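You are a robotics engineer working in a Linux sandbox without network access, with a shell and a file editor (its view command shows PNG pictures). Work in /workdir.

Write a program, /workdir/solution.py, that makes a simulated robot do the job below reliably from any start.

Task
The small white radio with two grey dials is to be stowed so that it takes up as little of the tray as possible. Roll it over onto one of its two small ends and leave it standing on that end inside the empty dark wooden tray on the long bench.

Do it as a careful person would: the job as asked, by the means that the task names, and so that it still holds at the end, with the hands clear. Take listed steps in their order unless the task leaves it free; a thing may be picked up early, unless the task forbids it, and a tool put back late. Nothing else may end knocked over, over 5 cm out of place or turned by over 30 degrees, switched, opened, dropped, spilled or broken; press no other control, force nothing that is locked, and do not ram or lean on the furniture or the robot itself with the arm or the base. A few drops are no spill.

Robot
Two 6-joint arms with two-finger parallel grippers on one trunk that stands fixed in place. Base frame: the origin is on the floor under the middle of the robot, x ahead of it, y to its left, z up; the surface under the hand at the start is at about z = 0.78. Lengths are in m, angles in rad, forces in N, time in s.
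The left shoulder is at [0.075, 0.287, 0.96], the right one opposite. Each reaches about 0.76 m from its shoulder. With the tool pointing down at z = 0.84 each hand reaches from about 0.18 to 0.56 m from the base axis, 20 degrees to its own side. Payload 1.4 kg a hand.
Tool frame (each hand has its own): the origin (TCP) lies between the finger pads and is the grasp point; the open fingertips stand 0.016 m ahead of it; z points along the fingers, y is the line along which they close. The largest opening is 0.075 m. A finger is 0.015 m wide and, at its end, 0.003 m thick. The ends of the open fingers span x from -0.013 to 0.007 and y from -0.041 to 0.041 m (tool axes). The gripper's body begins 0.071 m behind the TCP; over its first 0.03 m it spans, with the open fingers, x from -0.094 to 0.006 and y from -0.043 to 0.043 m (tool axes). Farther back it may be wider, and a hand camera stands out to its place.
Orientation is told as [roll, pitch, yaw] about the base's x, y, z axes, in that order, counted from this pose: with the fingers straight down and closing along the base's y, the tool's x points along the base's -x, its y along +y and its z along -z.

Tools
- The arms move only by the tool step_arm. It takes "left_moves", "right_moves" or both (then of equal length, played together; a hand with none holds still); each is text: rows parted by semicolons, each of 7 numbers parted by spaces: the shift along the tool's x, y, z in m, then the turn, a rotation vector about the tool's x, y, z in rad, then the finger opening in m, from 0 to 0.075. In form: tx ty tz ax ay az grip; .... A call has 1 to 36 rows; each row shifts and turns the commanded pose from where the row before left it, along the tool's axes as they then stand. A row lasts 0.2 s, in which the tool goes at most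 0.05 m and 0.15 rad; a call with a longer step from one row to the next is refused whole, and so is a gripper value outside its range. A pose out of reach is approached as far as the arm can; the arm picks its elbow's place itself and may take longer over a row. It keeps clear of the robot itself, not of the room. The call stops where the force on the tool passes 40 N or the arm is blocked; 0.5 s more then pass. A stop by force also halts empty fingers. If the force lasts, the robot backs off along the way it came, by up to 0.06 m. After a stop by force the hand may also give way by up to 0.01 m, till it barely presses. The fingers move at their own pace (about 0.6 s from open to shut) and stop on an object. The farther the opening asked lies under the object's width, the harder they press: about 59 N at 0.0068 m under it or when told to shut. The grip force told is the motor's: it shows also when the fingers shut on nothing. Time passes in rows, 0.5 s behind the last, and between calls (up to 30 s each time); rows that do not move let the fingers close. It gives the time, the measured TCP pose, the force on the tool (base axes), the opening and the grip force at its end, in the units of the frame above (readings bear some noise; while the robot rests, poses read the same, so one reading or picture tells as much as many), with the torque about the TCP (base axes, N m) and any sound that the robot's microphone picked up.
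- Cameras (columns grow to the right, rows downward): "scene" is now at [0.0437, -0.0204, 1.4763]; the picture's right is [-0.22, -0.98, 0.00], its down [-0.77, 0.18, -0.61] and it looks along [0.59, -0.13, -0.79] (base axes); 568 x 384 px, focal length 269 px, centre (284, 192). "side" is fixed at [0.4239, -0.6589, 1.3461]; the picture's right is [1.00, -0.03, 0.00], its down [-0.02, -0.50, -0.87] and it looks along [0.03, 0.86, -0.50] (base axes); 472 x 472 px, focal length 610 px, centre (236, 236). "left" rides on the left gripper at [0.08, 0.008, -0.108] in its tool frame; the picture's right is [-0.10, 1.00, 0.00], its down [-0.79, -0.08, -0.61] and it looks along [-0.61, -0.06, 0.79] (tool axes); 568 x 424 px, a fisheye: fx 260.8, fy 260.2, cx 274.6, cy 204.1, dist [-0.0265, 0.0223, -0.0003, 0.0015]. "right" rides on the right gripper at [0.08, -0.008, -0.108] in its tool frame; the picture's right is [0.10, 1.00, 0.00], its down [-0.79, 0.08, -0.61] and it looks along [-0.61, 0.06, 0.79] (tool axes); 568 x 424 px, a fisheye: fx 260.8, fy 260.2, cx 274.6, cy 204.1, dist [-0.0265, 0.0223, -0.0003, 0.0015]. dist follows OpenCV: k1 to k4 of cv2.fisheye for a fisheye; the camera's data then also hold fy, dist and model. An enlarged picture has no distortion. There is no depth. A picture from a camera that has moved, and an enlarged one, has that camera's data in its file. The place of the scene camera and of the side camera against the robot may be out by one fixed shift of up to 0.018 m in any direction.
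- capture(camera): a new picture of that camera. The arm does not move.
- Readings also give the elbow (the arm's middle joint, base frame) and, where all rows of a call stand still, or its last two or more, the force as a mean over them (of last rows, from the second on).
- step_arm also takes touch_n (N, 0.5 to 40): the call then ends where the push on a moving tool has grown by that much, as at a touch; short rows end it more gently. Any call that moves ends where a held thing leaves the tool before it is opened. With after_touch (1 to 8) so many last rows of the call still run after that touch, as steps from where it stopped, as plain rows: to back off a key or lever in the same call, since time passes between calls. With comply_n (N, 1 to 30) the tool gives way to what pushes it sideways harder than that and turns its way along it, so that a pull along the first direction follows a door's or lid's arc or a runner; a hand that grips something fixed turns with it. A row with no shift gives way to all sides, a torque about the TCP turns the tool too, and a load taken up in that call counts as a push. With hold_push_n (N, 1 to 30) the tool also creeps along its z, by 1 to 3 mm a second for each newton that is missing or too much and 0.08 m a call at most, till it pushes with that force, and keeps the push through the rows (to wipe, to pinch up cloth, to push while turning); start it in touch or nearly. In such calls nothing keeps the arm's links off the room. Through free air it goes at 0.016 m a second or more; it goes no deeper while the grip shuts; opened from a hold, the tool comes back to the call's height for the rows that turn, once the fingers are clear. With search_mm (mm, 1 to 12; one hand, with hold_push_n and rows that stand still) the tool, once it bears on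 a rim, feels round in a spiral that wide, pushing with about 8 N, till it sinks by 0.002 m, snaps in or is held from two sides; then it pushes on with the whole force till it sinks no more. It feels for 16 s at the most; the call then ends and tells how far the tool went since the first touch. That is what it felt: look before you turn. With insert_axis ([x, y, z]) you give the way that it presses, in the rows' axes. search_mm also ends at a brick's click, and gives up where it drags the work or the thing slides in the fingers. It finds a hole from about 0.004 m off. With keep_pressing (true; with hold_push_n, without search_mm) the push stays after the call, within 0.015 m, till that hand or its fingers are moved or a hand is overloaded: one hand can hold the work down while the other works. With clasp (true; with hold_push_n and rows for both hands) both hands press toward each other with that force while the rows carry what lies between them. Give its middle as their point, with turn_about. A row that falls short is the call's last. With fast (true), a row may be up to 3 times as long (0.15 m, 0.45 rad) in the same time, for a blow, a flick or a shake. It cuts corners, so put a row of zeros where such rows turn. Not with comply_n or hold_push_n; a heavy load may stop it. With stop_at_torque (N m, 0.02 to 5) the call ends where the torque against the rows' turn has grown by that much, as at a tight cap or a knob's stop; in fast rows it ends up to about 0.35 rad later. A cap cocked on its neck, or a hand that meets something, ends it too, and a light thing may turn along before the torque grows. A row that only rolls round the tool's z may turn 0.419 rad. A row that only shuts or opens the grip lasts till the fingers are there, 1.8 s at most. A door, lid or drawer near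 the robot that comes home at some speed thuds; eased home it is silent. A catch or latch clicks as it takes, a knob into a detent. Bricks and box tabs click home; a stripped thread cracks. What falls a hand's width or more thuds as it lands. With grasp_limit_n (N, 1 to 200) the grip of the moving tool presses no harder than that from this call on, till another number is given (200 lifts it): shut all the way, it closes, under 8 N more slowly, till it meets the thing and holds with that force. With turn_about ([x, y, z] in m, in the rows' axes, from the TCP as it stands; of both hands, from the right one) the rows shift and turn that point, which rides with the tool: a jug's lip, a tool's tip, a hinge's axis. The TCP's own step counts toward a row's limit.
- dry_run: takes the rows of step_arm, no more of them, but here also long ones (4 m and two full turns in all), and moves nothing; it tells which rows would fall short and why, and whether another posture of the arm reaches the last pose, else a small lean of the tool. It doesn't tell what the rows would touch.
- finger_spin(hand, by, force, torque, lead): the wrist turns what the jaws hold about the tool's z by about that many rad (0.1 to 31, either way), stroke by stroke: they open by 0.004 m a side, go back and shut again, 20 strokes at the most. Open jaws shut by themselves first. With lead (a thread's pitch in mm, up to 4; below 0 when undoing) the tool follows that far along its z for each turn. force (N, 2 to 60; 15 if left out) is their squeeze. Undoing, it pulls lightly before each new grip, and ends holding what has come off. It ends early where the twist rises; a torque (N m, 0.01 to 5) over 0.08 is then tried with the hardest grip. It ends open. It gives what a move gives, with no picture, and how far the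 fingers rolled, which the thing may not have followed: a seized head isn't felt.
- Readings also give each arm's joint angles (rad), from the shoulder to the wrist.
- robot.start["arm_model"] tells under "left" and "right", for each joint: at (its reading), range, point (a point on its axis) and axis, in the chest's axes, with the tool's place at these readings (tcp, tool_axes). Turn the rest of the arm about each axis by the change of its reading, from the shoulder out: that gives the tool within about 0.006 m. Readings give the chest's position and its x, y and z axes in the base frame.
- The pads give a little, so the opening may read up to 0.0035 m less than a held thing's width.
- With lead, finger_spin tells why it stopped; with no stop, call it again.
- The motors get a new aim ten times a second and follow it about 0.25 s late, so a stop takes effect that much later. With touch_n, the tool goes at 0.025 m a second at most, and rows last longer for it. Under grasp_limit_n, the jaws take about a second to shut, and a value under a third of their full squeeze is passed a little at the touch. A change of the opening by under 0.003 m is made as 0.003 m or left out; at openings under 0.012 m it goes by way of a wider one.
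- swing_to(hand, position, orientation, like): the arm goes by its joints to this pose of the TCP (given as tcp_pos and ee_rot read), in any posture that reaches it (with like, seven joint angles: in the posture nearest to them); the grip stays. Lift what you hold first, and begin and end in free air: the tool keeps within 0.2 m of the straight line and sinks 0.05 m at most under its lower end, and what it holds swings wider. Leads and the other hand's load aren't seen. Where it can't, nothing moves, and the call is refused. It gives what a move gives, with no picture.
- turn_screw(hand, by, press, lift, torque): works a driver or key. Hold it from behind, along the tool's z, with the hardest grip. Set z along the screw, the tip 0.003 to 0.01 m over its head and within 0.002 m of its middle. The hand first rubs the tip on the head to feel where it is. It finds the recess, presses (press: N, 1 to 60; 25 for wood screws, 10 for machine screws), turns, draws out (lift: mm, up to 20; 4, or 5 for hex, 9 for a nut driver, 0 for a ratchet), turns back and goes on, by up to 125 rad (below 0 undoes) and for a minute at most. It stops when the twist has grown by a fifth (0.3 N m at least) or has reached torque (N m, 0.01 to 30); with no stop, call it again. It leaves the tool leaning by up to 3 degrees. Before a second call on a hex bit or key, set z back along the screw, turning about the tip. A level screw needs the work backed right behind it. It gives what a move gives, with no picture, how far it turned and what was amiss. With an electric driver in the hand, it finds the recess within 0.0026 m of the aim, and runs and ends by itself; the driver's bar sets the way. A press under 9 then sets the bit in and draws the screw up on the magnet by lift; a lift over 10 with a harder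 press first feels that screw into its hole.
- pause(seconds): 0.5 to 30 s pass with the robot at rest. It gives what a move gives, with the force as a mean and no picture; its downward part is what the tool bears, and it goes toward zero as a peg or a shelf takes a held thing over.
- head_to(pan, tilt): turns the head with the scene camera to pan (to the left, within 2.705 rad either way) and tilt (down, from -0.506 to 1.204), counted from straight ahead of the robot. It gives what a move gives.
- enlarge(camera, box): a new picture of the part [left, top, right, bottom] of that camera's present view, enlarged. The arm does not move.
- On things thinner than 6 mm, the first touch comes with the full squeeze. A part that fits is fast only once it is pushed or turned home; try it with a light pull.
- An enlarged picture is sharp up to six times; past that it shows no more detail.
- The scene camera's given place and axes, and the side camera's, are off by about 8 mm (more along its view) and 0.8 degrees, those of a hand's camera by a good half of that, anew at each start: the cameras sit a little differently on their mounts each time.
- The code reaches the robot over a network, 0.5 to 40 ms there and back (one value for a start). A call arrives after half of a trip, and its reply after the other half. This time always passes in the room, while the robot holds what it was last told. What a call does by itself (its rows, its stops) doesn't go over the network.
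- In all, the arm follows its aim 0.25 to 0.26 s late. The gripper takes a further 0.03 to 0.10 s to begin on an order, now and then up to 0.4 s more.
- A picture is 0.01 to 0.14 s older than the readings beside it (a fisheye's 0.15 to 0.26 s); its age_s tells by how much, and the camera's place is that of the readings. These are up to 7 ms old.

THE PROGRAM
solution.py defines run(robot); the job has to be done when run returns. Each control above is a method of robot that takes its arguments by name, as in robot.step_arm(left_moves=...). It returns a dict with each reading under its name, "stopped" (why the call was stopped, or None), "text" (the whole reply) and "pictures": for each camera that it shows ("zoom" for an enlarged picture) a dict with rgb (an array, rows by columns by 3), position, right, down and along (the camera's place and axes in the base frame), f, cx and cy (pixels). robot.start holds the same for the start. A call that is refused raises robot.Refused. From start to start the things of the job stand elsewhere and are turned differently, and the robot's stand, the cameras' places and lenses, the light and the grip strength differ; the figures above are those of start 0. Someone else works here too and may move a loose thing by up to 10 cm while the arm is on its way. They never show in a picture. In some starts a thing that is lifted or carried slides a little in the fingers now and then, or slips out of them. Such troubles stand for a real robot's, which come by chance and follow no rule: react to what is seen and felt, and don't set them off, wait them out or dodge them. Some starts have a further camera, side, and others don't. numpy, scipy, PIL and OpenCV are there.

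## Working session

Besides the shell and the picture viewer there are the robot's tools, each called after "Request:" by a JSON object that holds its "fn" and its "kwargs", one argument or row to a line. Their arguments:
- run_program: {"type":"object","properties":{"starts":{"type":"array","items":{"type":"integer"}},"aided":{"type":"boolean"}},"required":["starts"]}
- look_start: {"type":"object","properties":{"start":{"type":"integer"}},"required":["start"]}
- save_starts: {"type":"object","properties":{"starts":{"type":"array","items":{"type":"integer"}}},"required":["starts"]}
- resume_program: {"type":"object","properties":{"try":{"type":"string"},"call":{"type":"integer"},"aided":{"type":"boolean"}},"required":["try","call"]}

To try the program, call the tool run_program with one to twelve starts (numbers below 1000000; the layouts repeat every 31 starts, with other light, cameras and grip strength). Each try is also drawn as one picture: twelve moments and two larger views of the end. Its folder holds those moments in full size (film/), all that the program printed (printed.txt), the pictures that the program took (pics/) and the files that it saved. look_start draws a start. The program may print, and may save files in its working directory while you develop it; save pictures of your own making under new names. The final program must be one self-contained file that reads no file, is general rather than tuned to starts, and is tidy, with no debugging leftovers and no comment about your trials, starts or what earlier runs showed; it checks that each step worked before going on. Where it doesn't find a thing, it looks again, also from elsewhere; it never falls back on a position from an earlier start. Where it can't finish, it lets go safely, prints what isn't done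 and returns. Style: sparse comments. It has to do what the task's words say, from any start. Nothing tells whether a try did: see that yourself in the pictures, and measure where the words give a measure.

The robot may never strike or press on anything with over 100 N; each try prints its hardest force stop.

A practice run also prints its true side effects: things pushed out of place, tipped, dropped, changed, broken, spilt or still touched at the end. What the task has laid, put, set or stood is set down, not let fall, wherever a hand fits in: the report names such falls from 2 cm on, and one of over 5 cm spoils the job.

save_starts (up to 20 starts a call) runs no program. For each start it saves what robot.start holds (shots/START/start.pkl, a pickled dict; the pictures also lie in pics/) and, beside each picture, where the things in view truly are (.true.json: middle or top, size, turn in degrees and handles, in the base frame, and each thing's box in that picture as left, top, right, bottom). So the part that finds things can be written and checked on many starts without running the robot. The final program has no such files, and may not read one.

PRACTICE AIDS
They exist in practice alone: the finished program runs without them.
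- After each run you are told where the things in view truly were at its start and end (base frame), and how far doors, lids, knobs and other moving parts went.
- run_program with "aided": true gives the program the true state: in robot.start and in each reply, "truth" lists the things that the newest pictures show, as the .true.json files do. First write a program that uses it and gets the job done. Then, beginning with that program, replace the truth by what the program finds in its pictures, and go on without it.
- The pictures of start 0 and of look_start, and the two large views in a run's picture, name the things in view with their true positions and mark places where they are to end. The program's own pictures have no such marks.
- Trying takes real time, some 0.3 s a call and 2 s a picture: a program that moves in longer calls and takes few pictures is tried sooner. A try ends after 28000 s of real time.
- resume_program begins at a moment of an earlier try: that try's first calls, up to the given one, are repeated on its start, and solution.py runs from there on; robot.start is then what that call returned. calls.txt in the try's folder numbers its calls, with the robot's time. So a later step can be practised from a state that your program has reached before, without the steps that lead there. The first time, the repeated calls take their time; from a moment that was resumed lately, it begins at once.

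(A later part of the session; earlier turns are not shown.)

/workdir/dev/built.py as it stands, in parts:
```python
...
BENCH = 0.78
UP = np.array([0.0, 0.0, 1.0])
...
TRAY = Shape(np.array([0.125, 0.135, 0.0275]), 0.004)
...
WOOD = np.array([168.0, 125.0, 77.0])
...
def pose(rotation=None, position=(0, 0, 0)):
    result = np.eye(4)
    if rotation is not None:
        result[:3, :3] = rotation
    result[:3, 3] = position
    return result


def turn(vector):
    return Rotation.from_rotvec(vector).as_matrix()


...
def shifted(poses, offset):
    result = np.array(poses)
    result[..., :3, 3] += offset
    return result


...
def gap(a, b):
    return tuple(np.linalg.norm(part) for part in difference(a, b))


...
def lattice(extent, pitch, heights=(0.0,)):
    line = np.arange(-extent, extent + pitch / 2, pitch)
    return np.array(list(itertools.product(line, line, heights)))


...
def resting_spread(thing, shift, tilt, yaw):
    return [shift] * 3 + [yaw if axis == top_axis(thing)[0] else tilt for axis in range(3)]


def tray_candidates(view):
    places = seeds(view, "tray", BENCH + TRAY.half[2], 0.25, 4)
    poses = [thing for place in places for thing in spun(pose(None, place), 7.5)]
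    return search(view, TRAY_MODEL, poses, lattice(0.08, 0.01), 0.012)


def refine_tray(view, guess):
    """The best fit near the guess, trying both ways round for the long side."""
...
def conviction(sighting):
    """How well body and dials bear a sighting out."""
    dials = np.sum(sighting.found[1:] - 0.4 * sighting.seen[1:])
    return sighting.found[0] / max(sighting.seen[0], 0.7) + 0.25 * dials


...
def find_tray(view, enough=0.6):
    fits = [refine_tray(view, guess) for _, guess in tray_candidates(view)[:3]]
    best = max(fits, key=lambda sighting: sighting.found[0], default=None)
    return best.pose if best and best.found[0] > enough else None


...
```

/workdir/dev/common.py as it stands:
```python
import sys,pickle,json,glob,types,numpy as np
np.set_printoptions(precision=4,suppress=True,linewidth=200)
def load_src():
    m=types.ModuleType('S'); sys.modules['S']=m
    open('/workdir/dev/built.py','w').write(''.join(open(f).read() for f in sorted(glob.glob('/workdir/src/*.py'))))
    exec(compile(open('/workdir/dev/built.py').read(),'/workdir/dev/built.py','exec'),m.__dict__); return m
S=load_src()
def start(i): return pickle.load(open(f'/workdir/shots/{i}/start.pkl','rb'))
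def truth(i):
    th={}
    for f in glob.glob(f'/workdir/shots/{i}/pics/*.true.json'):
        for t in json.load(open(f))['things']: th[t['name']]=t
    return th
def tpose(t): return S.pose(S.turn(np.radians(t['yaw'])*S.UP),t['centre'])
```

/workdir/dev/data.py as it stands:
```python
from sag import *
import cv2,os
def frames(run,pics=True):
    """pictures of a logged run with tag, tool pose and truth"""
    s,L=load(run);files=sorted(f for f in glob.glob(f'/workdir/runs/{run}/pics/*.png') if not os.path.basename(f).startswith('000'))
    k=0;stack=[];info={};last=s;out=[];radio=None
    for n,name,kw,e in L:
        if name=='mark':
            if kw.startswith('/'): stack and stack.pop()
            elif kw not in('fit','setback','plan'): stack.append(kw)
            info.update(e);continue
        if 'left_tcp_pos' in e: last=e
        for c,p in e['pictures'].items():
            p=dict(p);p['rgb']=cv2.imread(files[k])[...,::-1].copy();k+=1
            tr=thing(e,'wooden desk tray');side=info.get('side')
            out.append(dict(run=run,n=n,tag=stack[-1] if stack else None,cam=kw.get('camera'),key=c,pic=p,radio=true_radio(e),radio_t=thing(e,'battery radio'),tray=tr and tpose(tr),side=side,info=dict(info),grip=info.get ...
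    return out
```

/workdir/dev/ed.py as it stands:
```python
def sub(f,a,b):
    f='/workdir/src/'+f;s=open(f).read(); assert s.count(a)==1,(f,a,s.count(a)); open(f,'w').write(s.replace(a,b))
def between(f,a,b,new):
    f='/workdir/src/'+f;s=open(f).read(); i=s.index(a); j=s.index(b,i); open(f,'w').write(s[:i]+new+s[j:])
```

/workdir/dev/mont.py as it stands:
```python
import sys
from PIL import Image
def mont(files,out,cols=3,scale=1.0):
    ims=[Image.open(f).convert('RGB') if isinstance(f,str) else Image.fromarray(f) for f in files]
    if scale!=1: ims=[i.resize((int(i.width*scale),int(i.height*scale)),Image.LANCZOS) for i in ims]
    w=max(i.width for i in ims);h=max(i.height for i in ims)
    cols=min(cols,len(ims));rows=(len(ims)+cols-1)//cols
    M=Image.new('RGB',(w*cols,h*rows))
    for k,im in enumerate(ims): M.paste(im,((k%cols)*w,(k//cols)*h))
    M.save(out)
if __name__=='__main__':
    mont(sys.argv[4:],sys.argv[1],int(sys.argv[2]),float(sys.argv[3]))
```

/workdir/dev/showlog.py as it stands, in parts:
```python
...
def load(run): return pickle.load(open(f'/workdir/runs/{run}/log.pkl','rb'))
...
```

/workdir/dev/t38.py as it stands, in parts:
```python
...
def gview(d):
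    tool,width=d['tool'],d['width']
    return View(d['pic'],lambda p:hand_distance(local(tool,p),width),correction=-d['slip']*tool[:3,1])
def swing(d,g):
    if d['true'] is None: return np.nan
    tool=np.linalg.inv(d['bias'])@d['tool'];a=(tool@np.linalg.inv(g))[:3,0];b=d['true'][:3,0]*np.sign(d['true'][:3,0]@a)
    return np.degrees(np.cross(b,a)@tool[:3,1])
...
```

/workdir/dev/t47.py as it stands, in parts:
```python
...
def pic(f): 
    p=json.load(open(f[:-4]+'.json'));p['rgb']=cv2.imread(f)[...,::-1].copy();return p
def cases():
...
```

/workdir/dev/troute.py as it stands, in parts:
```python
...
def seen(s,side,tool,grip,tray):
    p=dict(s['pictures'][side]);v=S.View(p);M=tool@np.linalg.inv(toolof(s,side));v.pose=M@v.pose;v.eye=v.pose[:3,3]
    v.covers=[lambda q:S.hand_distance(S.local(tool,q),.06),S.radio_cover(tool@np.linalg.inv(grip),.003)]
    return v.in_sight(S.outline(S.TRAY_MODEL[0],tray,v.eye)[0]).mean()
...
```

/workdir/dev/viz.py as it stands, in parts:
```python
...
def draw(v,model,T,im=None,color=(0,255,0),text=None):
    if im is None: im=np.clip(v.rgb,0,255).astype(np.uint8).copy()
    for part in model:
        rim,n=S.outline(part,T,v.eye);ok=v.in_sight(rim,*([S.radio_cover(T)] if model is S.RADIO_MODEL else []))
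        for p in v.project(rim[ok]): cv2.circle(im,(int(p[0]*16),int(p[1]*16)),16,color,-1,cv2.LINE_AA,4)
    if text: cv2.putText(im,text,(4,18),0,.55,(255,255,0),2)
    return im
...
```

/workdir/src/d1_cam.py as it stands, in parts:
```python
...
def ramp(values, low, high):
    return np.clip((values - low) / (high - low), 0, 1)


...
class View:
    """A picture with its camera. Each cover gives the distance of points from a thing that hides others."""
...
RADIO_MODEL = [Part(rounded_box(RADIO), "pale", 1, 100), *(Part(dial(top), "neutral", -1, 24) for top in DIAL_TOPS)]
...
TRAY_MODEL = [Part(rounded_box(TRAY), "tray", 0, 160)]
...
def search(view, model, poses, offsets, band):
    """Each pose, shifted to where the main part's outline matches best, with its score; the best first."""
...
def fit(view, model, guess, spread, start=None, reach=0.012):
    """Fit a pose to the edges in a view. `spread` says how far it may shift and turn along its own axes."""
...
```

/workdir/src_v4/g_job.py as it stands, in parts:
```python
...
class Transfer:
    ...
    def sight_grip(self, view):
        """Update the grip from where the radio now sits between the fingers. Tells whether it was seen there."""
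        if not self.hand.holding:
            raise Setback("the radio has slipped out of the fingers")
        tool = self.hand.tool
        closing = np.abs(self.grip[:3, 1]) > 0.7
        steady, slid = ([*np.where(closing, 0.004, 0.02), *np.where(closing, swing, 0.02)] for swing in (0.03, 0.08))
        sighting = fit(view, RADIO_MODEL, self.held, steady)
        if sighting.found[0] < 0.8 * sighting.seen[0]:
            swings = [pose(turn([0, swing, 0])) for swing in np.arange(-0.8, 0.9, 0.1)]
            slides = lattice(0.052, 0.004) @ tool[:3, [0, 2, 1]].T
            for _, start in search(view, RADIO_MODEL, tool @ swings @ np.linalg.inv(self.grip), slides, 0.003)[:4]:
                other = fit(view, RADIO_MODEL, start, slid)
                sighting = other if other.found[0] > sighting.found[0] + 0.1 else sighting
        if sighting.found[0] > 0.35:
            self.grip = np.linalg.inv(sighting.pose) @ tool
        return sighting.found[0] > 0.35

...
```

```bash
cd /workdir/dev && grep -l gripset *.py; for f in $(grep -l gripset *.py); do echo "## $f"; cat $f; done; cat showlog.py viz.py
```

```text
t38.py
## t38.py
from t30 import *
if not os.path.exists('gripset.pkl') or 'renew' in sys.argv:
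  out=[]
  for dd in sorted(glob.glob('/workdir/runs/*/log.pkl')):
    run=dd.split('/')[-2]
    if int(run[:3])<14 or run[:3]=='025': continue
    s,L=load(run)
    for f in frames(run):
        if f['key'] in('left','right') and f['tag'] in('sight_tray','lift','lay_down'):
            side=f['side'];n=f['n']
            b=[e for m,name,kw,e in L if name=='mark' and kw=='sight_grip' and m==n];a=[e for m,name,kw,e in L if name=='mark' and kw=='/sight_grip' and m==n]
            if not b or f['reply'][side+'_gripper_width']<.04: continue
            end=[e for m,name,kw,e in L if name=='mark' and kw=='/sight_tray' and m in(n,n+1)]
            pic0=dict(s['pictures'][side]);pic0['rgb']=cv2.imread(f'/workdir/runs/{run}/pics/000_{side}.png')[...,::-1].copy();t0=toolof(s,side)
            fg=fit(View(pic0),FINGER_MODEL,t0,[0.005]*3+[1e-4]*3,reach=0.015);slip=local(t0,fg.pose[:3,3])[1]*(fg.found.min()>0.25)
            out.append(dict(run=run,n=n,tag=f['tag'],pic=f['pic'],tool=f['tool'],width=f['reply'][side+'_gripper_width'],slip=slip,before=b[0]['grip'],after=a[0]['grip'],bias=end[0]['bias'] if end else b[0]['bias'],true=f['radio']))
  pickle.dump(out,open('gripset.pkl','wb'))
G=pickle.load(open('gripset.pkl','rb'))
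def gview(d):
    tool,width=d['tool'],d['width']
    return View(d['pic'],lambda p:hand_distance(local(tool,p),width),correction=-d['slip']*tool[:3,1])
def swing(d,g):
    if d['true'] is None: return np.nan
    tool=np.linalg.inv(d['bias'])@d['tool'];a=(tool@np.linalg.inv(g))[:3,0];b=d['true'][:3,0]*np.sign(d['true'][:3,0]@a)
    return np.degrees(np.cross(b,a)@tool[:3,1])
if __name__=='__main__':
  print(len(G))
  for d in G:
    v=gview(d);held=d['tool']@np.linalg.inv(d['before']);closing=np.abs(d['before'][:3,1])>.7
    free=fit(v,RADIO_MODEL,held,[*np.where(closing,.004,.02),*np.where(closing,.08,.02)])
    stiff=fit(v,RADIO_MODEL,held,[*np.where(closing,.004,.02),*np.where(closing,.005,.02)])
    g=lambda s:np.linalg.inv(s.pose)@d['tool']
    e0,e1,e2=swing(d,d['before']),swing(d,g(free)),swing(d,g(stiff))
    if abs(e1-e2)>2: print(d['run'],d['n'],d['tag'],'before %.1f free %.1f stiff %.1f logged %.1f'%(e0,e1,e2,swing(d,d['after'])),'seen',np.round(free.seen,2),'free',np.round(free.found,2),'stiff',np.round(stiff.found,2),'shift',np.round(1000*difference(held,free.pose)[0]),np.round(1000*difference(held,stiff.pose)[0]))
from common import *
def load(run): return pickle.load(open(f'/workdir/runs/{run}/log.pkl','rb'))
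def thing(e,name):
    T=e.get('truth') or []
    for t in (T if isinstance(T,list) else T['things']):
        if t['name']==name: return t
if __name__=='__main__':
    s,L=load(sys.argv[1]); side=sys.argv[2]
    for n,name,kw,e in L:
        if name=='mark': print('---',kw); continue
        if name in('capture','enlarge'):
            t=thing(e,'wooden desk tray'); print(n,name,kw.get('camera'),t and t['centre']); continue
        if side+'_tcp_pos' in e: print(n,name,e['time_s'],e[side+'_tcp_pos'],e[side+'_joint angles'],e[side+'_contact_force'],e[side+'_ft_torque'],e['stopped'] or '')
from data import *
from mont import mont
def draw(v,model,T,im=None,color=(0,255,0),text=None):
    if im is None: im=np.clip(v.rgb,0,255).astype(np.uint8).copy()
    for part in model:
        rim,n=S.outline(part,T,v.eye);ok=v.in_sight(rim,*([S.radio_cover(T)] if model is S.RADIO_MODEL else []))
        for p in v.project(rim[ok]): cv2.circle(im,(int(p[0]*16),int(p[1]*16)),16,color,-1,cv2.LINE_AA,4)
    if text: cv2.putText(im,text,(4,18),0,.55,(255,255,0),2)
    return im
def err(A,B):
    """position error mm, and rotation (deg, base axes), allowing for the half-turn symmetry"""
    best=None
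    for F in (np.eye(4),S.pose(S.turn(np.pi*S.UP))):
        r=Rot.from_matrix((A@F)[:3,:3]@B[:3,:3].T).as_rotvec()
        if best is None or np.linalg.norm(r)<np.linalg.norm(best): best=r
    return np.round((A-B)[:3,3]*1000,1),np.round(np.degrees(best),1)
```

```bash
cd /workdir/dev && cat t30.py | head -40 && timeout 500 python t38.py renew 2>&1 | head -3
```

```text
from viz import *
from S import *
import os
if not os.path.exists('trayset.pkl') or 'new' in sys.argv:
    out=[]
    for d in sorted(glob.glob('/workdir/runs/*/log.pkl')):
        run=d.split('/')[-2]
        if int(run[:3])<14: continue
        s,L=load(run)
        for f in frames(run):
            if f['key'] in('left','right') and f['tag']=='sight_grip' or (f['key'] in('left','right') and f['tag']=='sight_tray'):
                end=[e for n,name,kw,e in L if name=='mark' and kw=='/sight_grip' and n==f['n']]
                if f['tag']!='sight_tray' or not end or not f['radio_t']: continue
                side=f['side'];pic0=dict(s['pictures'][side]);pic0['rgb']=cv2.imread(f'/workdir/runs/{run}/pics/000_{side}.png')[...,::-1].copy();t0=toolof(s,side)
                fg=fit(View(pic0),FINGER_MODEL,t0,[0.005]*3+[1e-4]*3,reach=0.015);slip=local(t0,fg.pose[:3,3])[1]*(fg.found.min()>0.25)
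                if f['tray'] is None: continue
                out.append(dict(run=run,n=f['n'],pic=f['pic'],tool=f['tool'],width=f['reply'][side+'_gripper_width'],slip=slip,bias=f['info']['bias'],tray=f['info']['room_tray'],grip=end[0]['grip'],rel=np.array(f['radio_t']['centre'])-f['tray'][:3,3],tilt=f['radio_t']['tilt']))
    pickle.dump(out,open('trayset.pkl','wb'))
D=pickle.load(open('trayset.pkl','rb'))
def view_of(d):
    tool,width=d['tool'],d['width'];held=tool@np.linalg.inv(d['grip'])
    return View(d['pic'],lambda p:hand_distance(local(tool,p),width),radio_cover(held,.003),correction=-d['slip']*tool[:3,1]),held
if __name__=='__main__':
    m=np.mean([d['pic']['rgb'].mean(-1)>12 for d in D],0);ys,xs=np.nonzero(m<.3)
    for c in((284,212),(274,204)): print(c,np.percentile(np.hypot(xs-c[0],ys-c[1]),[0,1,10]))
    print(set((d['pic']['cx'],d['pic']['cy'],d['pic']['f']) for d in D))
    mont([(m*255).astype(np.uint8)],'/workdir/pics/a.png')
    for d in D[::9]:
        g=d['pic']['rgb'].mean(-1);ys,xs=np.mgrid[:424,:568];r=np.hypot(xs-d['pic']['cx'],ys-d['pic']['cy'])
        print(d['pic']['f'],[int(g[(r>a)&(r<a+4)].mean()) for a in range(264,300,4)])
377
014_start11 23 lift before 0.2 free 3.2 stiff 0.2 logged 3.2 seen [0.92 0.33 1.  ] free [0.75 0.25 1.  ] stiff [0.74 0.08 0.96] shift [ 3.  1. -2.] [4. 0. 1.]
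014_start11 27 sight_tray before 3.6 free -0.4 stiff 3.6 logged -0.4 seen [0.91 0.42 1.  ] free [0.68 0.26 0.4 ] stiff [0.7  0.   0.43] shift [-1. -1.  3.] [-1. -1.  0.]
```

```bash
cd /workdir/dev && cat > t55.py <<'EOF'
from t38 import *
from multiprocessing import Pool
def cands(d):
    v=gview(d);tool=d['tool'];held=tool@np.linalg.inv(d['before']);closing=np.abs(d['before'][:3,1])>.7
    steady, slid = ([*np.where(closing, 0.004, 0.02), *np.where(closing, swing, 0.02)] for swing in (0.03, 0.08))
    fits=[fit(v,RADIO_MODEL,held,steady)]
    if fits[0].found[0]<.8*fits[0].seen[0]:
        swings = [pose(turn([0, swing, 0])) for swing in np.arange(-0.8, 0.9, 0.1)]
        slides = lattice(0.052, 0.004) @ tool[:3, [0, 2, 1]].T
        for _, st in search(v, RADIO_MODEL, tool @ swings @ np.linalg.inv(d['before']), slides, 0.003)[:8]:
            fits.append(fit(v,RADIO_MODEL,st,slid))
    out=[]
    for s in fits:
        g=np.linalg.inv(s.pose)@tool
        out.append(dict(seen=s.seen,found=s.found,gap=gap(held,s.pose),swing=swing(d,g),grip=g,conv=conviction(s)))
    return d['run'],d['n'],d['tag'],out
if __name__=='__main__':
    with Pool(2) as P: R=P.map(cands,G,4)
    pickle.dump(R,open('t55.pkl','wb'))
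EOF
time python t55.py && cat > t56.py <<'EOF'
import pickle,numpy as np
R=pickle.load(open('t55.pkl','rb'))
def cur(o):
    b=o[0]
    for x in o[1:5]:
        if x['found'][0]>b['found'][0]+.1: b=x
    return b
def mk(w,wd,m,k=5):
    def f(o):
        sc=lambda x:x['found'][0]+w*np.sum(x['found'][1:]-.4*x['seen'][1:])-wd*x['gap'][1]
        b=max(o[1:k],key=sc,default=o[0])
        return b if sc(b)>sc(o[0])+m else o[0]
    return f
rules={'cur':cur}
for w in (0,.1,.25):
    for wd in (0,.1,.2):
        for m in (.05,.1):
            for k in (5,9): rules[f'w{w} wd{wd} m{m} k{k}']=mk(w,wd,m,k)
print(len(R),sum(len(r[3])>1 for r in R))
for n,f in rules.items():
    e=np.array([abs(f(r[3])['swing']) for r in R]);print(n.ljust(24),'>5',(e>5).sum(),'>10',(e>10).sum(),'>20',(e>20).sum(),'mean %.2f'%np.nanmean(e))
for r in R:
    b=cur(r[3])
    if abs(b['swing'])>7:
        print(r[:3])
        for x in r[3]: print('   ','*' if x is b else ' ',np.round(x['seen'],2),np.round(x['found'],2),np.round(x['gap'],3),round(x['swing'],1))
EOF
python t56.py
```

```text
377 164
cur                      >5 12 >10 3 >20 1 mean 1.44
w0 wd0 m0.05 k5          >5 20 >10 6 >20 2 mean 1.66
w0 wd0 m0.05 k9          >5 25 >10 8 >20 2 mean 1.75
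w0 wd0 m0.1 k5           >5 13 >10 3 >20 1 mean 1.44
w0 wd0 m0.1 k9           >5 12 >10 2 >20 0 mean 1.32
w0 wd0.1 m0.05 k5        >5 19 >10 5 >20 1 mean 1.53
w0 wd0.1 m0.05 k9        >5 21 >10 6 >20 2 mean 1.69
w0 wd0.1 m0.1 k5         >5 13 >10 3 >20 0 mean 1.35
w0 wd0.1 m0.1 k9         >5 13 >10 3 >20 1 mean 1.46
w0 wd0.2 m0.05 k5        >5 15 >10 3 >20 0 mean 1.41
w0 wd0.2 m0.05 k9        >5 16 >10 3 >20 1 mean 1.54
w0 wd0.2 m0.1 k5         >5 12 >10 3 >20 1 mean 1.41
w0 wd0.2 m0.1 k9         >5 11 >10 2 >20 1 mean 1.41
w0.1 wd0 m0.05 k5        >5 18 >10 4 >20 2 mean 1.59
w0.1 wd0 m0.05 k9        >5 20 >10 5 >20 2 mean 1.62
w0.1 wd0 m0.1 k5         >5 12 >10 2 >20 1 mean 1.39
w0.1 wd0 m0.1 k9         >5 11 >10 1 >20 0 mean 1.27
w0.1 wd0.1 m0.05 k5      >5 15 >10 3 >20 0 mean 1.42
w0.1 wd0.1 m0.05 k9      >5 14 >10 2 >20 0 mean 1.40
w0.1 wd0.1 m0.1 k5       >5 10 >10 2 >20 0 mean 1.27
w0.1 wd0.1 m0.1 k9       >5 9 >10 1 >20 0 mean 1.24
w0.1 wd0.2 m0.05 k5      >5 14 >10 2 >20 0 mean 1.37
w0.1 wd0.2 m0.05 k9      >5 14 >10 2 >20 1 mean 1.48
w0.1 wd0.2 m0.1 k5       >5 10 >10 2 >20 0 mean 1.27
w0.1 wd0.2 m0.1 k9       >5 10 >10 2 >20 1 mean 1.39
w0.25 wd0 m0.05 k5       >5 17 >10 5 >20 1 mean 1.54
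w0.25 wd0 m0.05 k9       >5 20 >10 6 >20 2 mean 1.64
w0.25 wd0 m0.1 k5        >5 10 >10 2 >20 0 mean 1.27
w0.25 wd0 m0.1 k9        >5 9 >10 1 >20 0 mean 1.25
w0.25 wd0.1 m0.05 k5     >5 14 >10 2 >20 0 mean 1.35
w0.25 wd0.1 m0.05 k9     >5 13 >10 1 >20 0 mean 1.33
w0.25 wd0.1 m0.1 k5      >5 9 >10 1 >20 0 mean 1.25
w0.25 wd0.1 m0.1 k9      >5 8 >10 0 >20 0 mean 1.22
w0.25 wd0.2 m0.05 k5     >5 13 >10 2 >20 0 mean 1.31
w0.25 wd0.2 m0.05 k9     >5 12 >10 1 >20 0 mean 1.29
w0.25 wd0.2 m0.1 k5      >5 9 >10 1 >20 0 mean 1.25
w0.25 wd0.2 m0.1 k9      >5 8 >10 0 >20 0 mean 1.22
('016_start15', 98, 'lift')
      [1.   0.   0.54] [0.79 0.   0.46] [0.001 0.017] 0.7
    * [1.  0.  0.5] [0.95 0.   0.21] [0.007 0.127] 7.5
      [1.   0.   0.54] [0.76 0.   0.17] [0.011 0.237] 13.7
      [1.  0.  0.5] [0.7  0.   0.08] [0.023 0.459] 25.7
      [1.   0.   0.54] [0.8  0.   0.46] [0.001 0.018] 0.8
      [1.  0.  0.5] [0.9  0.   0.25] [0.006 0.124] 7.3
      [1.   0.   0.54] [0.72 0.   0.12] [0.016 0.33 ] 18.8
      [1.   0.   0.54] [0.78 0.   0.45] [0.001 0.015] 0.5
      [1.   0.   0.54] [0.47 0.   0.43] [0.011 0.305] -16.9
('016_start16', 66, 'lift')
      [1.   0.   0.54] [0.7  0.   0.45] [0.002 0.017] -0.7
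    * [1.   0.   0.54] [0.88 0.   0.21] [0.009 0.204] 10.7
      [1.   0.   0.54] [0.7  0.   0.08] [0.025 0.574] 30.4
      [1.   0.   0.54] [0.66 0.   0.17] [0.015 0.373] 20.1
      [1.   0.   0.54] [0.69 0.   0.12] [0.02  0.478] 25.6
      [1.   0.   0.58] [0.58 0.   0.46] [0.011 0.255] -15.3
      [1.   0.   0.54] [0.88 0.   0.21] [0.009 0.205] 10.8
      [1.   0.   0.54] [0.88 0.   0.21] [0.009 0.202] 10.6
      [1.   0.   0.54] [0.7  0.   0.46] [0.002 0.018] -0.7
('018_start23', 24, 'lift')
      [0.91 1.   0.5 ] [0.72 0.6  0.39] [0.001 0.029] -0.0
      [0.92 1.   0.  ] [0.72 0.42 0.  ] [0.015 0.235] 14.9
    * [1.   0.75 0.  ] [0.86 0.1  0.  ] [0.016 0.276] 17.2
      [0.91 1.   0.  ] [0.77 0.3  0.  ] [0.016 0.268] 16.7
      [1.   0.62 0.  ] [0.7  0.02 0.  ] [0.023 0.411] 24.3
      [1.   0.58 0.  ] [0.69 0.   0.  ] [0.028 0.502] 28.9
      [1.  0.5 0. ] [0.58 0.   0.  ] [0.033 0.62 ] 34.6
      [0.91 1.   0.5 ] [0.72 0.61 0.4 ] [0.001 0.03 ] -0.1
      [0.92 1.   0.58] [0.73 0.4  0.08] [0.001 0.046] -1.0
('024_start17', 57, 'sight_tray')
      [1.   0.42 0.  ] [0.74 0.38 0.  ] [0.001 0.007] 0.3
      [1.   0.42 0.  ] [0.74 0.25 0.  ] [0.012 0.288] 16.4
    * [1.   0.42 0.  ] [0.89 0.29 0.  ] [0.007 0.149] 8.7
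      [1.   0.42 0.  ] [0.88 0.29 0.  ] [0.007 0.152] 8.9
      [1.   0.42 0.  ] [0.89 0.29 0.  ] [0.007 0.146] 8.5
      [1.   0.42 0.  ] [0.79 0.25 0.  ] [0.011 0.271] 15.5
      [1.   0.42 0.  ] [0.7  0.12 0.  ] [0.021 0.463] 25.8
      [1.   0.42 0.  ] [0.75 0.38 0.  ] [0.001 0.006] 0.1
      [1.   0.42 0.  ] [0.67 0.33 0.  ] [0.003 0.067] -3.6
('031_start54', 24, 'sight_tray')
      [0.95 1.   0.67] [0.33 0.17 0.67] [0.011 0.038] 11.7
    * [1.   0.58 0.  ] [0.47 0.   0.  ] [0.054 0.712] 46.8
      [1.   0.67 0.  ] [0.45 0.   0.  ] [0.049 0.579] 42.0
      [1.   0.71 0.  ] [0.45 0.   0.  ] [0.045 0.502] 38.8
      [0.95 1.   0.83] [0.47 0.04 0.18] [0.024 0.015] 13.0
      [0.92 1.   0.  ] [0.43 0.   0.  ] [0.041 0.416] 35.1
      [0.91 1.   0.46] [0.42 0.06 0.09] [0.024 0.161] 22.5
      [0.92 1.   0.33] [0.44 0.   0.  ] [0.029 0.246] 26.9
      [0.95 1.   1.  ] [0.68 0.51 1.  ] [0.016 0.228] 0.9
('034_start3105', 35, 'lift')
      [0.9  1.   0.54] [0.64 1.   0.5 ] [0.001 0.011] -0.2
      [0.91 1.   0.29] [0.7  1.   0.29] [0.005 0.114] 6.4
      [1.   0.71 0.21] [0.71 0.54 0.12] [0.007 0.163] 9.2
    * [1.   0.75 0.25] [0.76 0.75 0.25] [0.006 0.135] 7.6
      [1.   0.46 0.  ] [0.58 0.08 0.  ] [0.024 0.495] 27.2
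      [0.91 1.   0.29] [0.73 1.   0.21] [0.003 0.063] 3.5
      [1.   0.58 0.  ] [0.62 0.17 0.  ] [0.019 0.387] 21.5
      [0.9  1.   0.38] [0.5  0.36 0.05] [0.013 0.267] -15.2
      [1.   0.25 0.  ] [0.52 0.   0.  ] [0.038 0.801] 41.1
real	0m48.339s
user	1m32.801s
sys	0m1.998s
```

```bash
cd /workdir/dev && cat > t57.py <<'EOF'
import pickle,numpy as np
R=pickle.load(open('t55.pkl','rb'))
def mk(wd,m,k,conv):
    def f(o):
        sc=lambda x:(x['conv'] if conv else x['found'][0]+.25*np.sum(x['found'][1:]-.4*x['seen'][1:]))-wd*x['gap'][1]
        b=max(o[1:k],key=sc,default=o[0])
        return b if sc(b)>sc(o[0])+m else o[0]
    return f
for conv in (0,1):
  for wd in (0,.1,.2):
    for m in (.08,.1,.13,.16):
        f=mk(wd,m,9,conv);B=[f(r[3]) for r in R]
        e=np.array([abs(b['swing']) for b in B]);print(conv,wd,m,'>5',(e>5).sum(),'>10',(e>10).sum(),'>20',(e>20).sum(),'mean %.2f'%np.nanmean(e),'unseen',sum(b['found'][0]<=.35 for b in B))
f=mk(.1,.1,9,1)
for r in R:
    b=f(r[3])
    if abs(b['swing'])>5:
        print(r[:3],b is r[3][0],round(b['swing'],1),round(r[3][0]['swing'],1),np.round(b['found'],2),np.round(r[3][0]['found'],2))
EOF
python t57.py
```

```text
0 0 0.08 >5 13 >10 2 >20 1 mean 1.40 unseen 1
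0 0 0.1 >5 9 >10 1 >20 0 mean 1.25 unseen 1
0 0 0.13 >5 7 >10 0 >20 0 mean 1.19 unseen 1
0 0 0.16 >5 7 >10 0 >20 0 mean 1.20 unseen 1
0 0.1 0.08 >5 11 >10 1 >20 0 mean 1.28 unseen 1
0 0.1 0.1 >5 8 >10 0 >20 0 mean 1.22 unseen 1
0 0.1 0.13 >5 7 >10 0 >20 0 mean 1.19 unseen 1
0 0.1 0.16 >5 6 >10 0 >20 0 mean 1.19 unseen 1
0 0.2 0.08 >5 8 >10 0 >20 0 mean 1.22 unseen 1
0 0.2 0.1 >5 8 >10 0 >20 0 mean 1.22 unseen 1
0 0.2 0.13 >5 7 >10 0 >20 0 mean 1.20 unseen 1
0 0.2 0.16 >5 7 >10 0 >20 0 mean 1.20 unseen 1
1 0 0.08 >5 13 >10 2 >20 1 mean 1.40 unseen 1
1 0 0.1 >5 9 >10 1 >20 0 mean 1.24 unseen 1
1 0 0.13 >5 7 >10 0 >20 0 mean 1.19 unseen 1
1 0 0.16 >5 7 >10 0 >20 0 mean 1.20 unseen 1
1 0.1 0.08 >5 10 >10 1 >20 0 mean 1.25 unseen 1
1 0.1 0.1 >5 8 >10 0 >20 0 mean 1.21 unseen 1
1 0.1 0.13 >5 7 >10 0 >20 0 mean 1.19 unseen 1
1 0.1 0.16 >5 6 >10 0 >20 0 mean 1.19 unseen 1
1 0.2 0.08 >5 8 >10 0 >20 0 mean 1.21 unseen 1
1 0.2 0.1 >5 8 >10 0 >20 0 mean 1.21 unseen 1
1 0.2 0.13 >5 7 >10 0 >20 0 mean 1.20 unseen 1
1 0.2 0.16 >5 7 >10 0 >20 0 mean 1.20 unseen 1
('018_start23', 112, 'sight_tray') False 8.2 -2.7 [0.72 0.26 0.29] [0.64 0.04 0.29]
('024_start17', 57, 'sight_tray') False 8.7 0.3 [0.89 0.29 0.  ] [0.74 0.38 0.  ]
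('024_start9', 22, 'lift') True -6.8 -6.8 [0.61 0.31 0.  ] [0.61 0.31 0.  ]
('027_start0', 35, 'sight_tray') True 5.8 5.8 [0.8  0.48 0.  ] [0.8  0.48 0.  ]
('029_start23', 71, 'sight_tray') True -6.1 -6.1 [0.69 0.4  0.37] [0.69 0.4  0.37]
('030_start35', 25, 'sight_tray') True -5.9 -5.9 [0.39 0.   0.41] [0.39 0.   0.41]
('034_start3105', 39, 'sight_tray') True 6.6 6.6 [0.84 1.   0.29] [0.84 1.   0.29]
('034_start3105', 42, 'sight_tray') True 5.5 5.5 [0.79 0.47 0.  ] [0.79 0.47 0.  ]
```

```bash
cd /workdir/dev && cat > e2.py <<'EOF'
from ed import *
sub('g_job.py','''            for _, start in search(view, RADIO_MODEL, tool @ swings @ np.linalg.inv(self.grip), slides, 0.003)[:4]:
                other = fit(view, RADIO_MODEL, start, slid)
                sighting = other if other.found[0] > sighting.found[0] + 0.1 else sighting
''','''            matches = search(view, RADIO_MODEL, tool @ swings @ np.linalg.inv(self.grip), slides, 0.003)[:8]
            other = max((fit(view, RADIO_MODEL, start, slid) for _, start in matches), key=conviction)
            sighting = other if conviction(other) > conviction(sighting) + 0.15 else sighting
''')
EOF
python e2.py; cat t47.py; cat t50.py
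```

```text
from viz import *
from S import *
import json,re
from multiprocessing import Pool
def pic(f): 
    p=json.load(open(f[:-4]+'.json'));p['rgb']=cv2.imread(f)[...,::-1].copy();return p
def cases():
    out=[]
    for d in sorted(glob.glob('/workdir/runs/0[123]*_start*')):
        run=d.split('/')[-1]
        if int(run[:3])<17: continue
        fs=sorted(f for f in glob.glob(d+'/pics/*_scene.png') if '/000_' not in f)
        if not fs: continue
        k=int(run.split('start')[1])%31
        out+= [(run,f,k) for f in {fs[0],fs[-1]}]
    return out
def one(c):
    run,f,k=c;v=View(pic(f));T=tpose(truth(k)['wooden desk tray']);fits=[]
    cand=tray_candidates(v)[:3]
    if not cand: return None
    g=min((g for _,g in cand),key=lambda g:np.linalg.norm((g-T)[:3,3]))
    for yaw in (0,np.pi/2):
        thing=search(v,TRAY_MODEL,[g@pose(turn(yaw*UP))],lattice(0.02,0.005),0.008)[0][1]
        fits.append(fit(v,TRAY_MODEL,thing,resting_spread(thing,0.02,0.012,0.1),reach=0.016))
    fits.sort(key=lambda s:-abs(s.pose[:3,0]@T[:3,0]))
    return run,f,float(v.focal[0]),fits,T
if __name__=='__main__':
    with Pool(2) as P: R=[r for r in P.map(one,cases(),4) if r]
    pickle.dump(R,open('t47.pkl','wb'));print(len(R))
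    for run,f,fo,(a,b),T in sorted(R,key=lambda r:r[3][0].found[0]-r[3][1].found[0])[:16]: print(run,f[-13:-10],round(fo),'right %.2f wrong %.2f'%(a.found[0],b.found[0]),np.round((a.pose-T)[:3,3]*1000),np.round((b.pose-T)[:3,3]*1000))
    print(np.percentile([r[3][0].found[0]-r[3][1].found[0] for r in R],[5,25,50,75]),np.percentile([r[2] for r in R],[0,25,50,75,100]))
from t47 import *
import S
base=S.materials
def make(lo,hi,w0=.15,w1=.35):
    def materials(rgb):
        m=base(rgb)
        logs=np.log(rgb+3);red,green,blue=logs.transpose(2,0,1)
        bench=(red-blue>0.6)&(red-green<0.46*(red-blue))&(green>np.log(60));usual=np.log(WOOD)
        red,green,blue=(logs-(np.median(logs[bench],axis=0)-usual if bench.sum()>500 else 0)).transpose(2,0,1)
        warmth,light=red-blue,green-usual[1];redness=(red-green)/np.maximum(warmth,.2)
        m['tray']=ramp(warmth,w0,w1)*np.maximum(ramp(redness,.44,.52),ramp(light,lo,hi))*ramp(light,-.2,-.5)*ramp(light,-2.6,-2.1)
        return m
    return materials
V={'base':base,'dark7':make(-.7,-1.),'dark8':make(-.8,-1.1),'dark6':make(-.6,-.9),'dark7w':make(-.7,-1.,.25,.45)}
R=pickle.load(open('t47.pkl','rb'))
def two(r):
    run,f,fo,_,T=r;out={}
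    for k,m in V.items():
        S.materials=m;v=View(pic(f));g=min((g for _,g in tray_candidates(v)[:3]),key=lambda g:np.linalg.norm((g-T)[:3,3]));fits=[]
        for yaw in (0,np.pi/2):
            thing=search(v,TRAY_MODEL,[g@pose(turn(yaw*UP))],lattice(0.02,0.005),0.008)[0][1]
            fits.append(fit(v,TRAY_MODEL,thing,resting_spread(thing,0.02,0.012,0.1),reach=0.016))
        fits.sort(key=lambda s:-abs(s.pose[:3,0]@T[:3,0]));out[k]=(fits[0].found[0],fits[1].found[0],*((fits[0].pose-T)[:3,3]*1000))
    return out
if __name__=='__main__':
    with Pool(2) as P: O=P.map(two,R,4)
    for k in V:
        A=np.array([o[k] for o in O]);m=A[:,0]-A[:,1]
        print(k,'wrong',(m<0).sum(),'margin<.1',(m<.1).sum(),'found pct',np.round(np.percentile(A[:,0],[0,5,25,50]),2),'err std',np.round(A[:,2:].std(0),1),'mean',np.round(A[:,2:].mean(0),1),[(R[i][0],np.round(A[i],2).tolist()) for i in np.argsort(m)[:3]])
```

```bash
cd /workdir/dev && cat > t58.py <<'EOF'
from t47 import *
import S,time
def cur(v,g): return S.refine_tray(v,g)
def multi(v,g,pitch=.015,turns=(0,)):
    fits=[]
    for yaw in (0,np.pi/2):
        thing=search(v,TRAY_MODEL,[g@pose(turn(yaw*UP))],lattice(0.02,0.005),0.008)[0][1]
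        for off in lattice(pitch,pitch):
            fits.append(fit(v,TRAY_MODEL,thing,resting_spread(thing,0.02,0.012,0.1),shifted(thing,off),0.016))
    return max(fits,key=lambda s:s.found[0])
def two(c):
    run,f,k=c;v=View(pic(f));T=tpose(truth(k)['wooden desk tray']);out={}
    cand=tray_candidates(v)[:3]
    if not cand: return None
    for name,fn in (('cur',cur),('multi',multi)):
        t0=time.time();b=max((fn(v,g) for _,g in cand),key=lambda s:s.found[0])
        out[name]=(b.found[0],abs(b.pose[:3,0]@T[:3,0]),*((b.pose-T)[:3,3]*1000),time.time()-t0)
    return run,f,out
if __name__=='__main__':
    with Pool(2) as P: R=[r for r in P.map(two,cases(),4) if r]
    pickle.dump(R,open('t58.pkl','wb'))
    for k in('cur','multi'):
        A=np.array([r[2][k] for r in R]);print(k,len(A),'wrong',(A[:,1]<.7).sum(),'found',np.round(np.percentile(A[:,0],[0,2,5,25,50]),2),'std',np.round(A[:,2:5].std(0),1),'t',A[:,5].mean().round(2))
        for i in np.argsort(A[:,0])[:6]: print('   ',R[i][0],R[i][1][-13:],np.round(A[i],2))
EOF
time python t58.py
```

```text
cur 186 wrong 1 found [0.79 0.82 0.87 0.94 0.98] std [10.   7.7  9. ] t 0.09
    032_start61 050_scene.png [  0.79   0.01 -41.73   1.    23.65   0.09]
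    017_start30 005_scene.png [ 0.79  1.   10.17  6.78  1.66  0.08]
    017_start30 067_scene.png [ 0.8   1.   10.43  6.79  1.74  0.08]
    032_start61 005_scene.png [  0.8    1.   -21.03   0.26   3.94   0.09]
    031_start53 052_scene.png [  0.83   1.   -10.33   5.43  12.47   0.08]
    032_start64 051_scene.png [ 0.85  1.   21.32  7.2  -2.93  0.08]
multi 186 wrong 1 found [0.79 0.84 0.87 0.94 0.98] std [10.   7.7  9. ] t 0.71
    017_start30 005_scene.png [ 0.79  1.   10.17  6.78  1.66  0.65]
    017_start30 067_scene.png [ 0.8   1.   10.12  6.68  2.11  0.64]
    032_start61 005_scene.png [  0.82   1.   -21.07   0.21   4.04   0.7 ]
    031_start53 052_scene.png [  0.83   1.   -10.33   5.43  12.47   0.7 ]
    032_start61 050_scene.png [  0.84   0.01 -41.37  -0.11  23.5    0.69]
    032_start64 051_scene.png [ 0.85  1.   21.32  7.2  -2.93  0.69]
real	1m29.589s
user	2m56.003s
sys	0m1.058s
```

```bash
cd /workdir/dev && python t47.py && cat > t59.py <<'EOF'
from t47 import *
R=pickle.load(open('t47.pkl','rb'))
for w in (0,1,2,3,4,6):
    sc=lambda s:s.found[0]-w*abs(s.pose[2,3]-BENCH-TRAY.half[2])
    m=np.array([sc(r[3][0])-sc(r[3][1]) for r in R]);print(w,(m<0).sum(),(m<.05).sum(),(m<.1).sum(),np.round(np.sort(m)[:6],2))
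EOF
python t59.py
```

```text
186
032_start61 050 263 right 0.66 wrong 0.62 [-48.  -0.   7.] [-41.  -6.  22.]
032_start61 005 263 right 0.80 wrong 0.71 [-21.   0.   4.] [-40. -10.  18.]
017_start30 005 236 right 0.79 wrong 0.71 [10.  7.  2.] [-4. -4.  7.]
017_start30 067 236 right 0.80 wrong 0.70 [10.  7.  2.] [-4. -4.  8.]
031_start53 052 275 right 0.83 wrong 0.73 [-10.   5.  13.] [ -9.  20. -32.]
022_start2 055 248 right 0.87 wrong 0.73 [ 7.  0. -1.] [-7. 10. 32.]
022_start2 005 248 right 0.86 wrong 0.72 [ 7.  1. -1.] [-7. 10. 31.]
028_start14 050 229 right 0.87 wrong 0.72 [14.  2.  4.] [10. -7. 47.]
031_start53 005 275 right 0.89 wrong 0.73 [-10.   5.  12.] [ -9.  20. -32.]
032_start60 051 258 right 0.93 wrong 0.76 [ 6. -6. 16.] [ 13.   5. -30.]
030_start36 068 264 right 0.89 wrong 0.72 [-23.   7.  18.] [-16.  21. -27.]
032_start64 006 253 right 0.89 wrong 0.71 [21.  7. -3.] [ 6. 16. 30.]
033_start9307 075 266 right 0.93 wrong 0.75 [ 6. -9. 18.] [ 13.  -2. -28.]
033_start6206 065 212 right 0.94 wrong 0.76 [ 3. -3.  7.] [ 13.   0. -41.]
030_start33 065 275 right 0.87 wrong 0.68 [8. 1. 2.] [-7. 10. 37.]
032_start64 051 253 right 0.85 wrong 0.64 [21.  7. -3.] [ 6. 16. 30.]
[0.1691 0.2438 0.275  0.2938] [211.6 234.8 257.4 275.  293.6]
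0 0 1 4 [0.04 0.08 0.09 0.1  0.1  0.14]
1 0 0 3 [0.05 0.09 0.1  0.11 0.12 0.17]
2 0 0 2 [0.07 0.1  0.11 0.11 0.14 0.19]
3 0 0 1 [0.08 0.1  0.12 0.13 0.16 0.2 ]
4 0 0 1 [0.1  0.11 0.12 0.14 0.18 0.21]
6 0 0 0 [0.12 0.13 0.14 0.17 0.22 0.23]
```

```bash
cd /workdir/dev && cat > t60.py <<'EOF'
from t47 import *
f='/workdir/runs/032_start61/pics/050_scene.png';v=View(pic(f));T=tpose(truth(61%31)['wooden desk tray'])
ims=[]
for sc,g in tray_candidates(v)[:3]:
    for yaw in (0,np.pi/2):
        thing=search(v,TRAY_MODEL,[g@pose(turn(yaw*UP))],lattice(0.02,0.005),0.008)[0][1]
        s=fit(v,TRAY_MODEL,thing,resting_spread(thing,0.02,0.012,0.1),reach=0.016)
        print(round(sc,2),np.round((g-T)[:3,3],3),round(abs(s.pose[:3,0]@T[:3,0]),2),np.round(s.found,2),np.round(s.seen,2),np.round((s.pose-T)[:3,3],3))
s=find_tray(v)
ims=[draw(v,TRAY_MODEL,s),np.repeat((v.maps['tray']*255).astype(np.uint8)[...,None],3,2)]
mont(ims,'/workdir/pics/a.png',2)
EOF
python t60.py
```

```text
0.53 [-0.067  0.005  0.   ] 1.0 [0.65] [1.] [-0.047 -0.     0.007]
0.53 [-0.067  0.005  0.   ] 0.01 [0.79] [1.] [-0.042  0.001  0.024]
0.44 [-0.067  0.005  0.   ] 1.0 [0.66] [1.] [-0.047 -0.     0.007]
0.44 [-0.067  0.005  0.   ] 0.01 [0.7] [1.] [-0.04  -0.01   0.018]
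0.39 [-0.067 -0.005  0.   ] 1.0 [0.66] [1.] [-0.048 -0.     0.007]
0.39 [-0.067 -0.005  0.   ] 0.01 [0.62] [1.] [-0.041 -0.006  0.022]
```

View /workdir/pics/a.png

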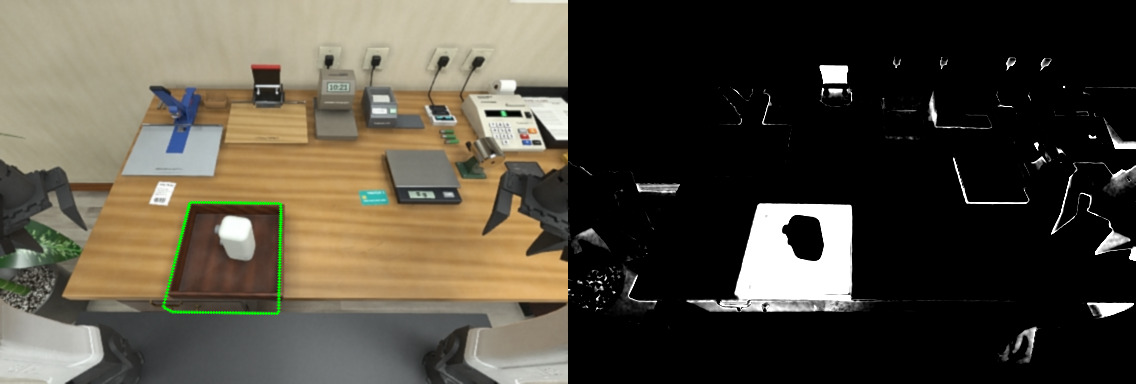

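```bash
cd /workdir/dev && cat > t61.py <<'EOF'
from t47 import *
import S
def maps(rgb):
    logs=np.log(rgb+3);red,green,blue=logs.transpose(2,0,1)
    bench=(red-blue>0.6)&(red-green<0.46*(red-blue))&(green>np.log(60));usual=np.log(WOOD)
    red,green,blue=(logs-(np.median(logs[bench],axis=0)-usual if bench.sum()>500 else 0)).transpose(2,0,1)
    warmth,light=red-blue,green-usual[1];redness=(red-green)/np.maximum(warmth,.2)
    L=ramp(light,-.2,-.5)*ramp(light,-2.6,-2.1)
    f=lambda w0,w1,lo,hi,r0=0,r1=1e-3:ramp(warmth,w0,w1)*np.maximum(ramp(redness,.44,.52),ramp(light,lo,hi)*ramp(redness,r0,r1))*L
    return {'old':ramp(warmth,.15,.35)*ramp(redness,.44,.52)*L,'dark7':f(.15,.35,-.7,-1.),'dark7w':f(.25,.45,-.7,-1.),
      'dark7r':f(.15,.35,-.7,-1.,.36,.44),'dark7r2':f(.15,.35,-.7,-1.,.40,.46),
      'dark7ww':ramp(warmth,.15,.35)*np.maximum(ramp(redness,.44,.52),ramp(light,-.7,-1.)*ramp(warmth,.45,.65))*L}
def two(c):
    run,f,k=c;v=View(pic(f));T=tpose(truth(k)['wooden desk tray']);out={}
    for name,m in maps(v.rgb).items():
        v.maps['tray']=m;fits=[]
        for _,g in tray_candidates(v)[:3]:
            for yaw in (0,np.pi/2):
                thing=search(v,TRAY_MODEL,[g@pose(turn(yaw*UP))],lattice(0.02,0.005),0.008)[0][1]
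                fits.append(fit(v,TRAY_MODEL,thing,resting_spread(thing,0.02,0.012,0.1),reach=0.016))
        out[name]=np.array([(b.found[0],abs(b.pose[:3,0]@T[:3,0]),*((b.pose-T)[:3,3]*1000)) for b in fits]).reshape(-1,5)
    return run,f,out
if __name__=='__main__':
    with Pool(2) as P: R=P.map(two,cases(),4)
    pickle.dump(R,open('t61.pkl','wb'))
EOF
time python t61.py; cat > t62.py <<'EOF'
import pickle,numpy as np
R=[r for r in pickle.load(open('t61.pkl','rb')) if all(len(a) for a in r[2].values())]
names=[(k,) for k in R[0][2]]+[('old','dark7'),('old','dark7w')]
def ref(r):
    A=np.vstack(list(r[2].values()));A=A[A[:,1]>.9];return A[np.argmax(A[:,0])]
for w in (0,.003):
  for ks in names:
    B=[]
    for r in R:
        A=np.vstack([r[2][k] for k in ks]);b=A[np.argmax(A[:,0]-w*abs(A[:,4]))];B.append([*b,np.linalg.norm((b-ref(r))[2:])])
    B=np.array(B);print(w,str(ks).ljust(22),'wrong',(B[:,1]<.7).sum(),'>10mm',(B[:,5]>10).sum(),'>20',(B[:,5]>20).sum(),'found',np.round(np.percentile(B[:,0],[0,2,5,25,50]),2),[(R[i][0],R[i][1][-13:-10],round(B[i,5])) for i in np.argsort(-B[:,5])[:4]])
EOF
python t62.py
```

```text
0 ('old',)               wrong 5 >10mm 5 >20 0 found [0.7  0.75 0.78 0.89 0.94] [('032_start61', '050', 16), ('033_start18610', '206', 14), ('033_start18610', '006', 14), ('034_start18610', '006', 14)]
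0 ('dark7',)             wrong 1 >10mm 1 >20 0 found [0.79 0.82 0.87 0.94 0.98] [('032_start61', '050', 17), ('032_start61', '005', 4), ('017_start30', '005', 3), ('017_start30', '067', 2)]
0 ('dark7w',)            wrong 1 >10mm 1 >20 1 found [0.66 0.87 0.89 0.95 0.99] [('032_start61', '050', 48), ('032_start64', '006', 1), ('022_start2', '005', 0), ('030_start33', '006', 0)]
0 ('dark7r',)            wrong 1 >10mm 1 >20 0 found [0.8  0.84 0.87 0.94 0.98] [('032_start61', '050', 16), ('032_start61', '005', 4), ('017_start30', '005', 3), ('017_start30', '067', 2)]
0 ('dark7r2',)           wrong 2 >10mm 2 >20 1 found [0.78 0.83 0.88 0.94 0.98] [('032_start61', '005', 32), ('032_start61', '050', 17), ('017_start30', '067', 3), ('017_start30', '005', 2)]
0 ('dark7ww',)           wrong 1 >10mm 1 >20 0 found [0.76 0.86 0.87 0.94 0.98] [('032_start61', '050', 17), ('032_start61', '005', 5), ('017_start30', '067', 1), ('017_start30', '005', 1)]
0 ('old', 'dark7')       wrong 1 >10mm 1 >20 0 found [0.8  0.86 0.88 0.94 0.98] [('032_start61', '050', 16), ('032_start61', '005', 4), ('017_start30', '067', 1), ('017_start30', '005', 1)]
0 ('old', 'dark7w')      wrong 1 >10mm 1 >20 0 found [0.83 0.87 0.89 0.95 0.99] [('032_start61', '050', 16), ('031_start51', '052', 0), ('034_start18610', '088', 0), ('028_start14', '050', 0)]
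0.003 ('old',)               wrong 5 >10mm 5 >20 0 found [0.7  0.75 0.78 0.89 0.94] [('032_start61', '050', 16), ('033_start18610', '206', 14), ('033_start18610', '006', 14), ('034_start18610', '006', 14)]
0.003 ('dark7',)             wrong 1 >10mm 1 >20 0 found [0.79 0.82 0.87 0.94 0.98] [('032_start61', '050', 17), ('032_start61', '005', 4), ('017_start30', '005', 3), ('017_start30', '067', 2)]
0.003 ('dark7w',)            wrong 1 >10mm 1 >20 1 found [0.66 0.87 0.89 0.95 0.99] [('032_start61', '050', 48), ('022_start2', '005', 0), ('030_start33', '006', 0), ('031_start51', '052', 0)]
0.003 ('dark7r',)            wrong 1 >10mm 1 >20 0 found [0.8  0.84 0.87 0.94 0.98] [('032_start61', '050', 16), ('032_start61', '005', 4), ('017_start30', '005', 3), ('017_start30', '067', 2)]
0.003 ('dark7r2',)           wrong 1 >10mm 1 >20 0 found [0.78 0.83 0.88 0.94 0.98] [('032_start61', '050', 17), ('032_start61', '005', 5), ('017_start30', '067', 3), ('017_start30', '005', 2)]
0.003 ('dark7ww',)           wrong 1 >10mm 1 >20 0 found [0.76 0.86 0.87 0.94 0.98] [('032_start61', '050', 17), ('032_start61', '005', 5), ('017_start30', '067', 1), ('017_start30', '005', 1)]
0.003 ('old', 'dark7')       wrong 1 >10mm 1 >20 0 found [0.8  0.86 0.88 0.94 0.98] [('032_start61', '050', 16), ('032_start61', '005', 4), ('017_start30', '067', 1), ('017_start30', '005', 1)]
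0.003 ('old', 'dark7w')      wrong 1 >10mm 1 >20 0 found [0.83 0.87 0.89 0.95 0.99] [('032_start61', '050', 16), ('031_start51', '052', 0), ('033_start6206', '065', 0), ('028_start14', '050', 0)]
real	1m48.827s
user	3m33.494s
sys	0m1.545s
```

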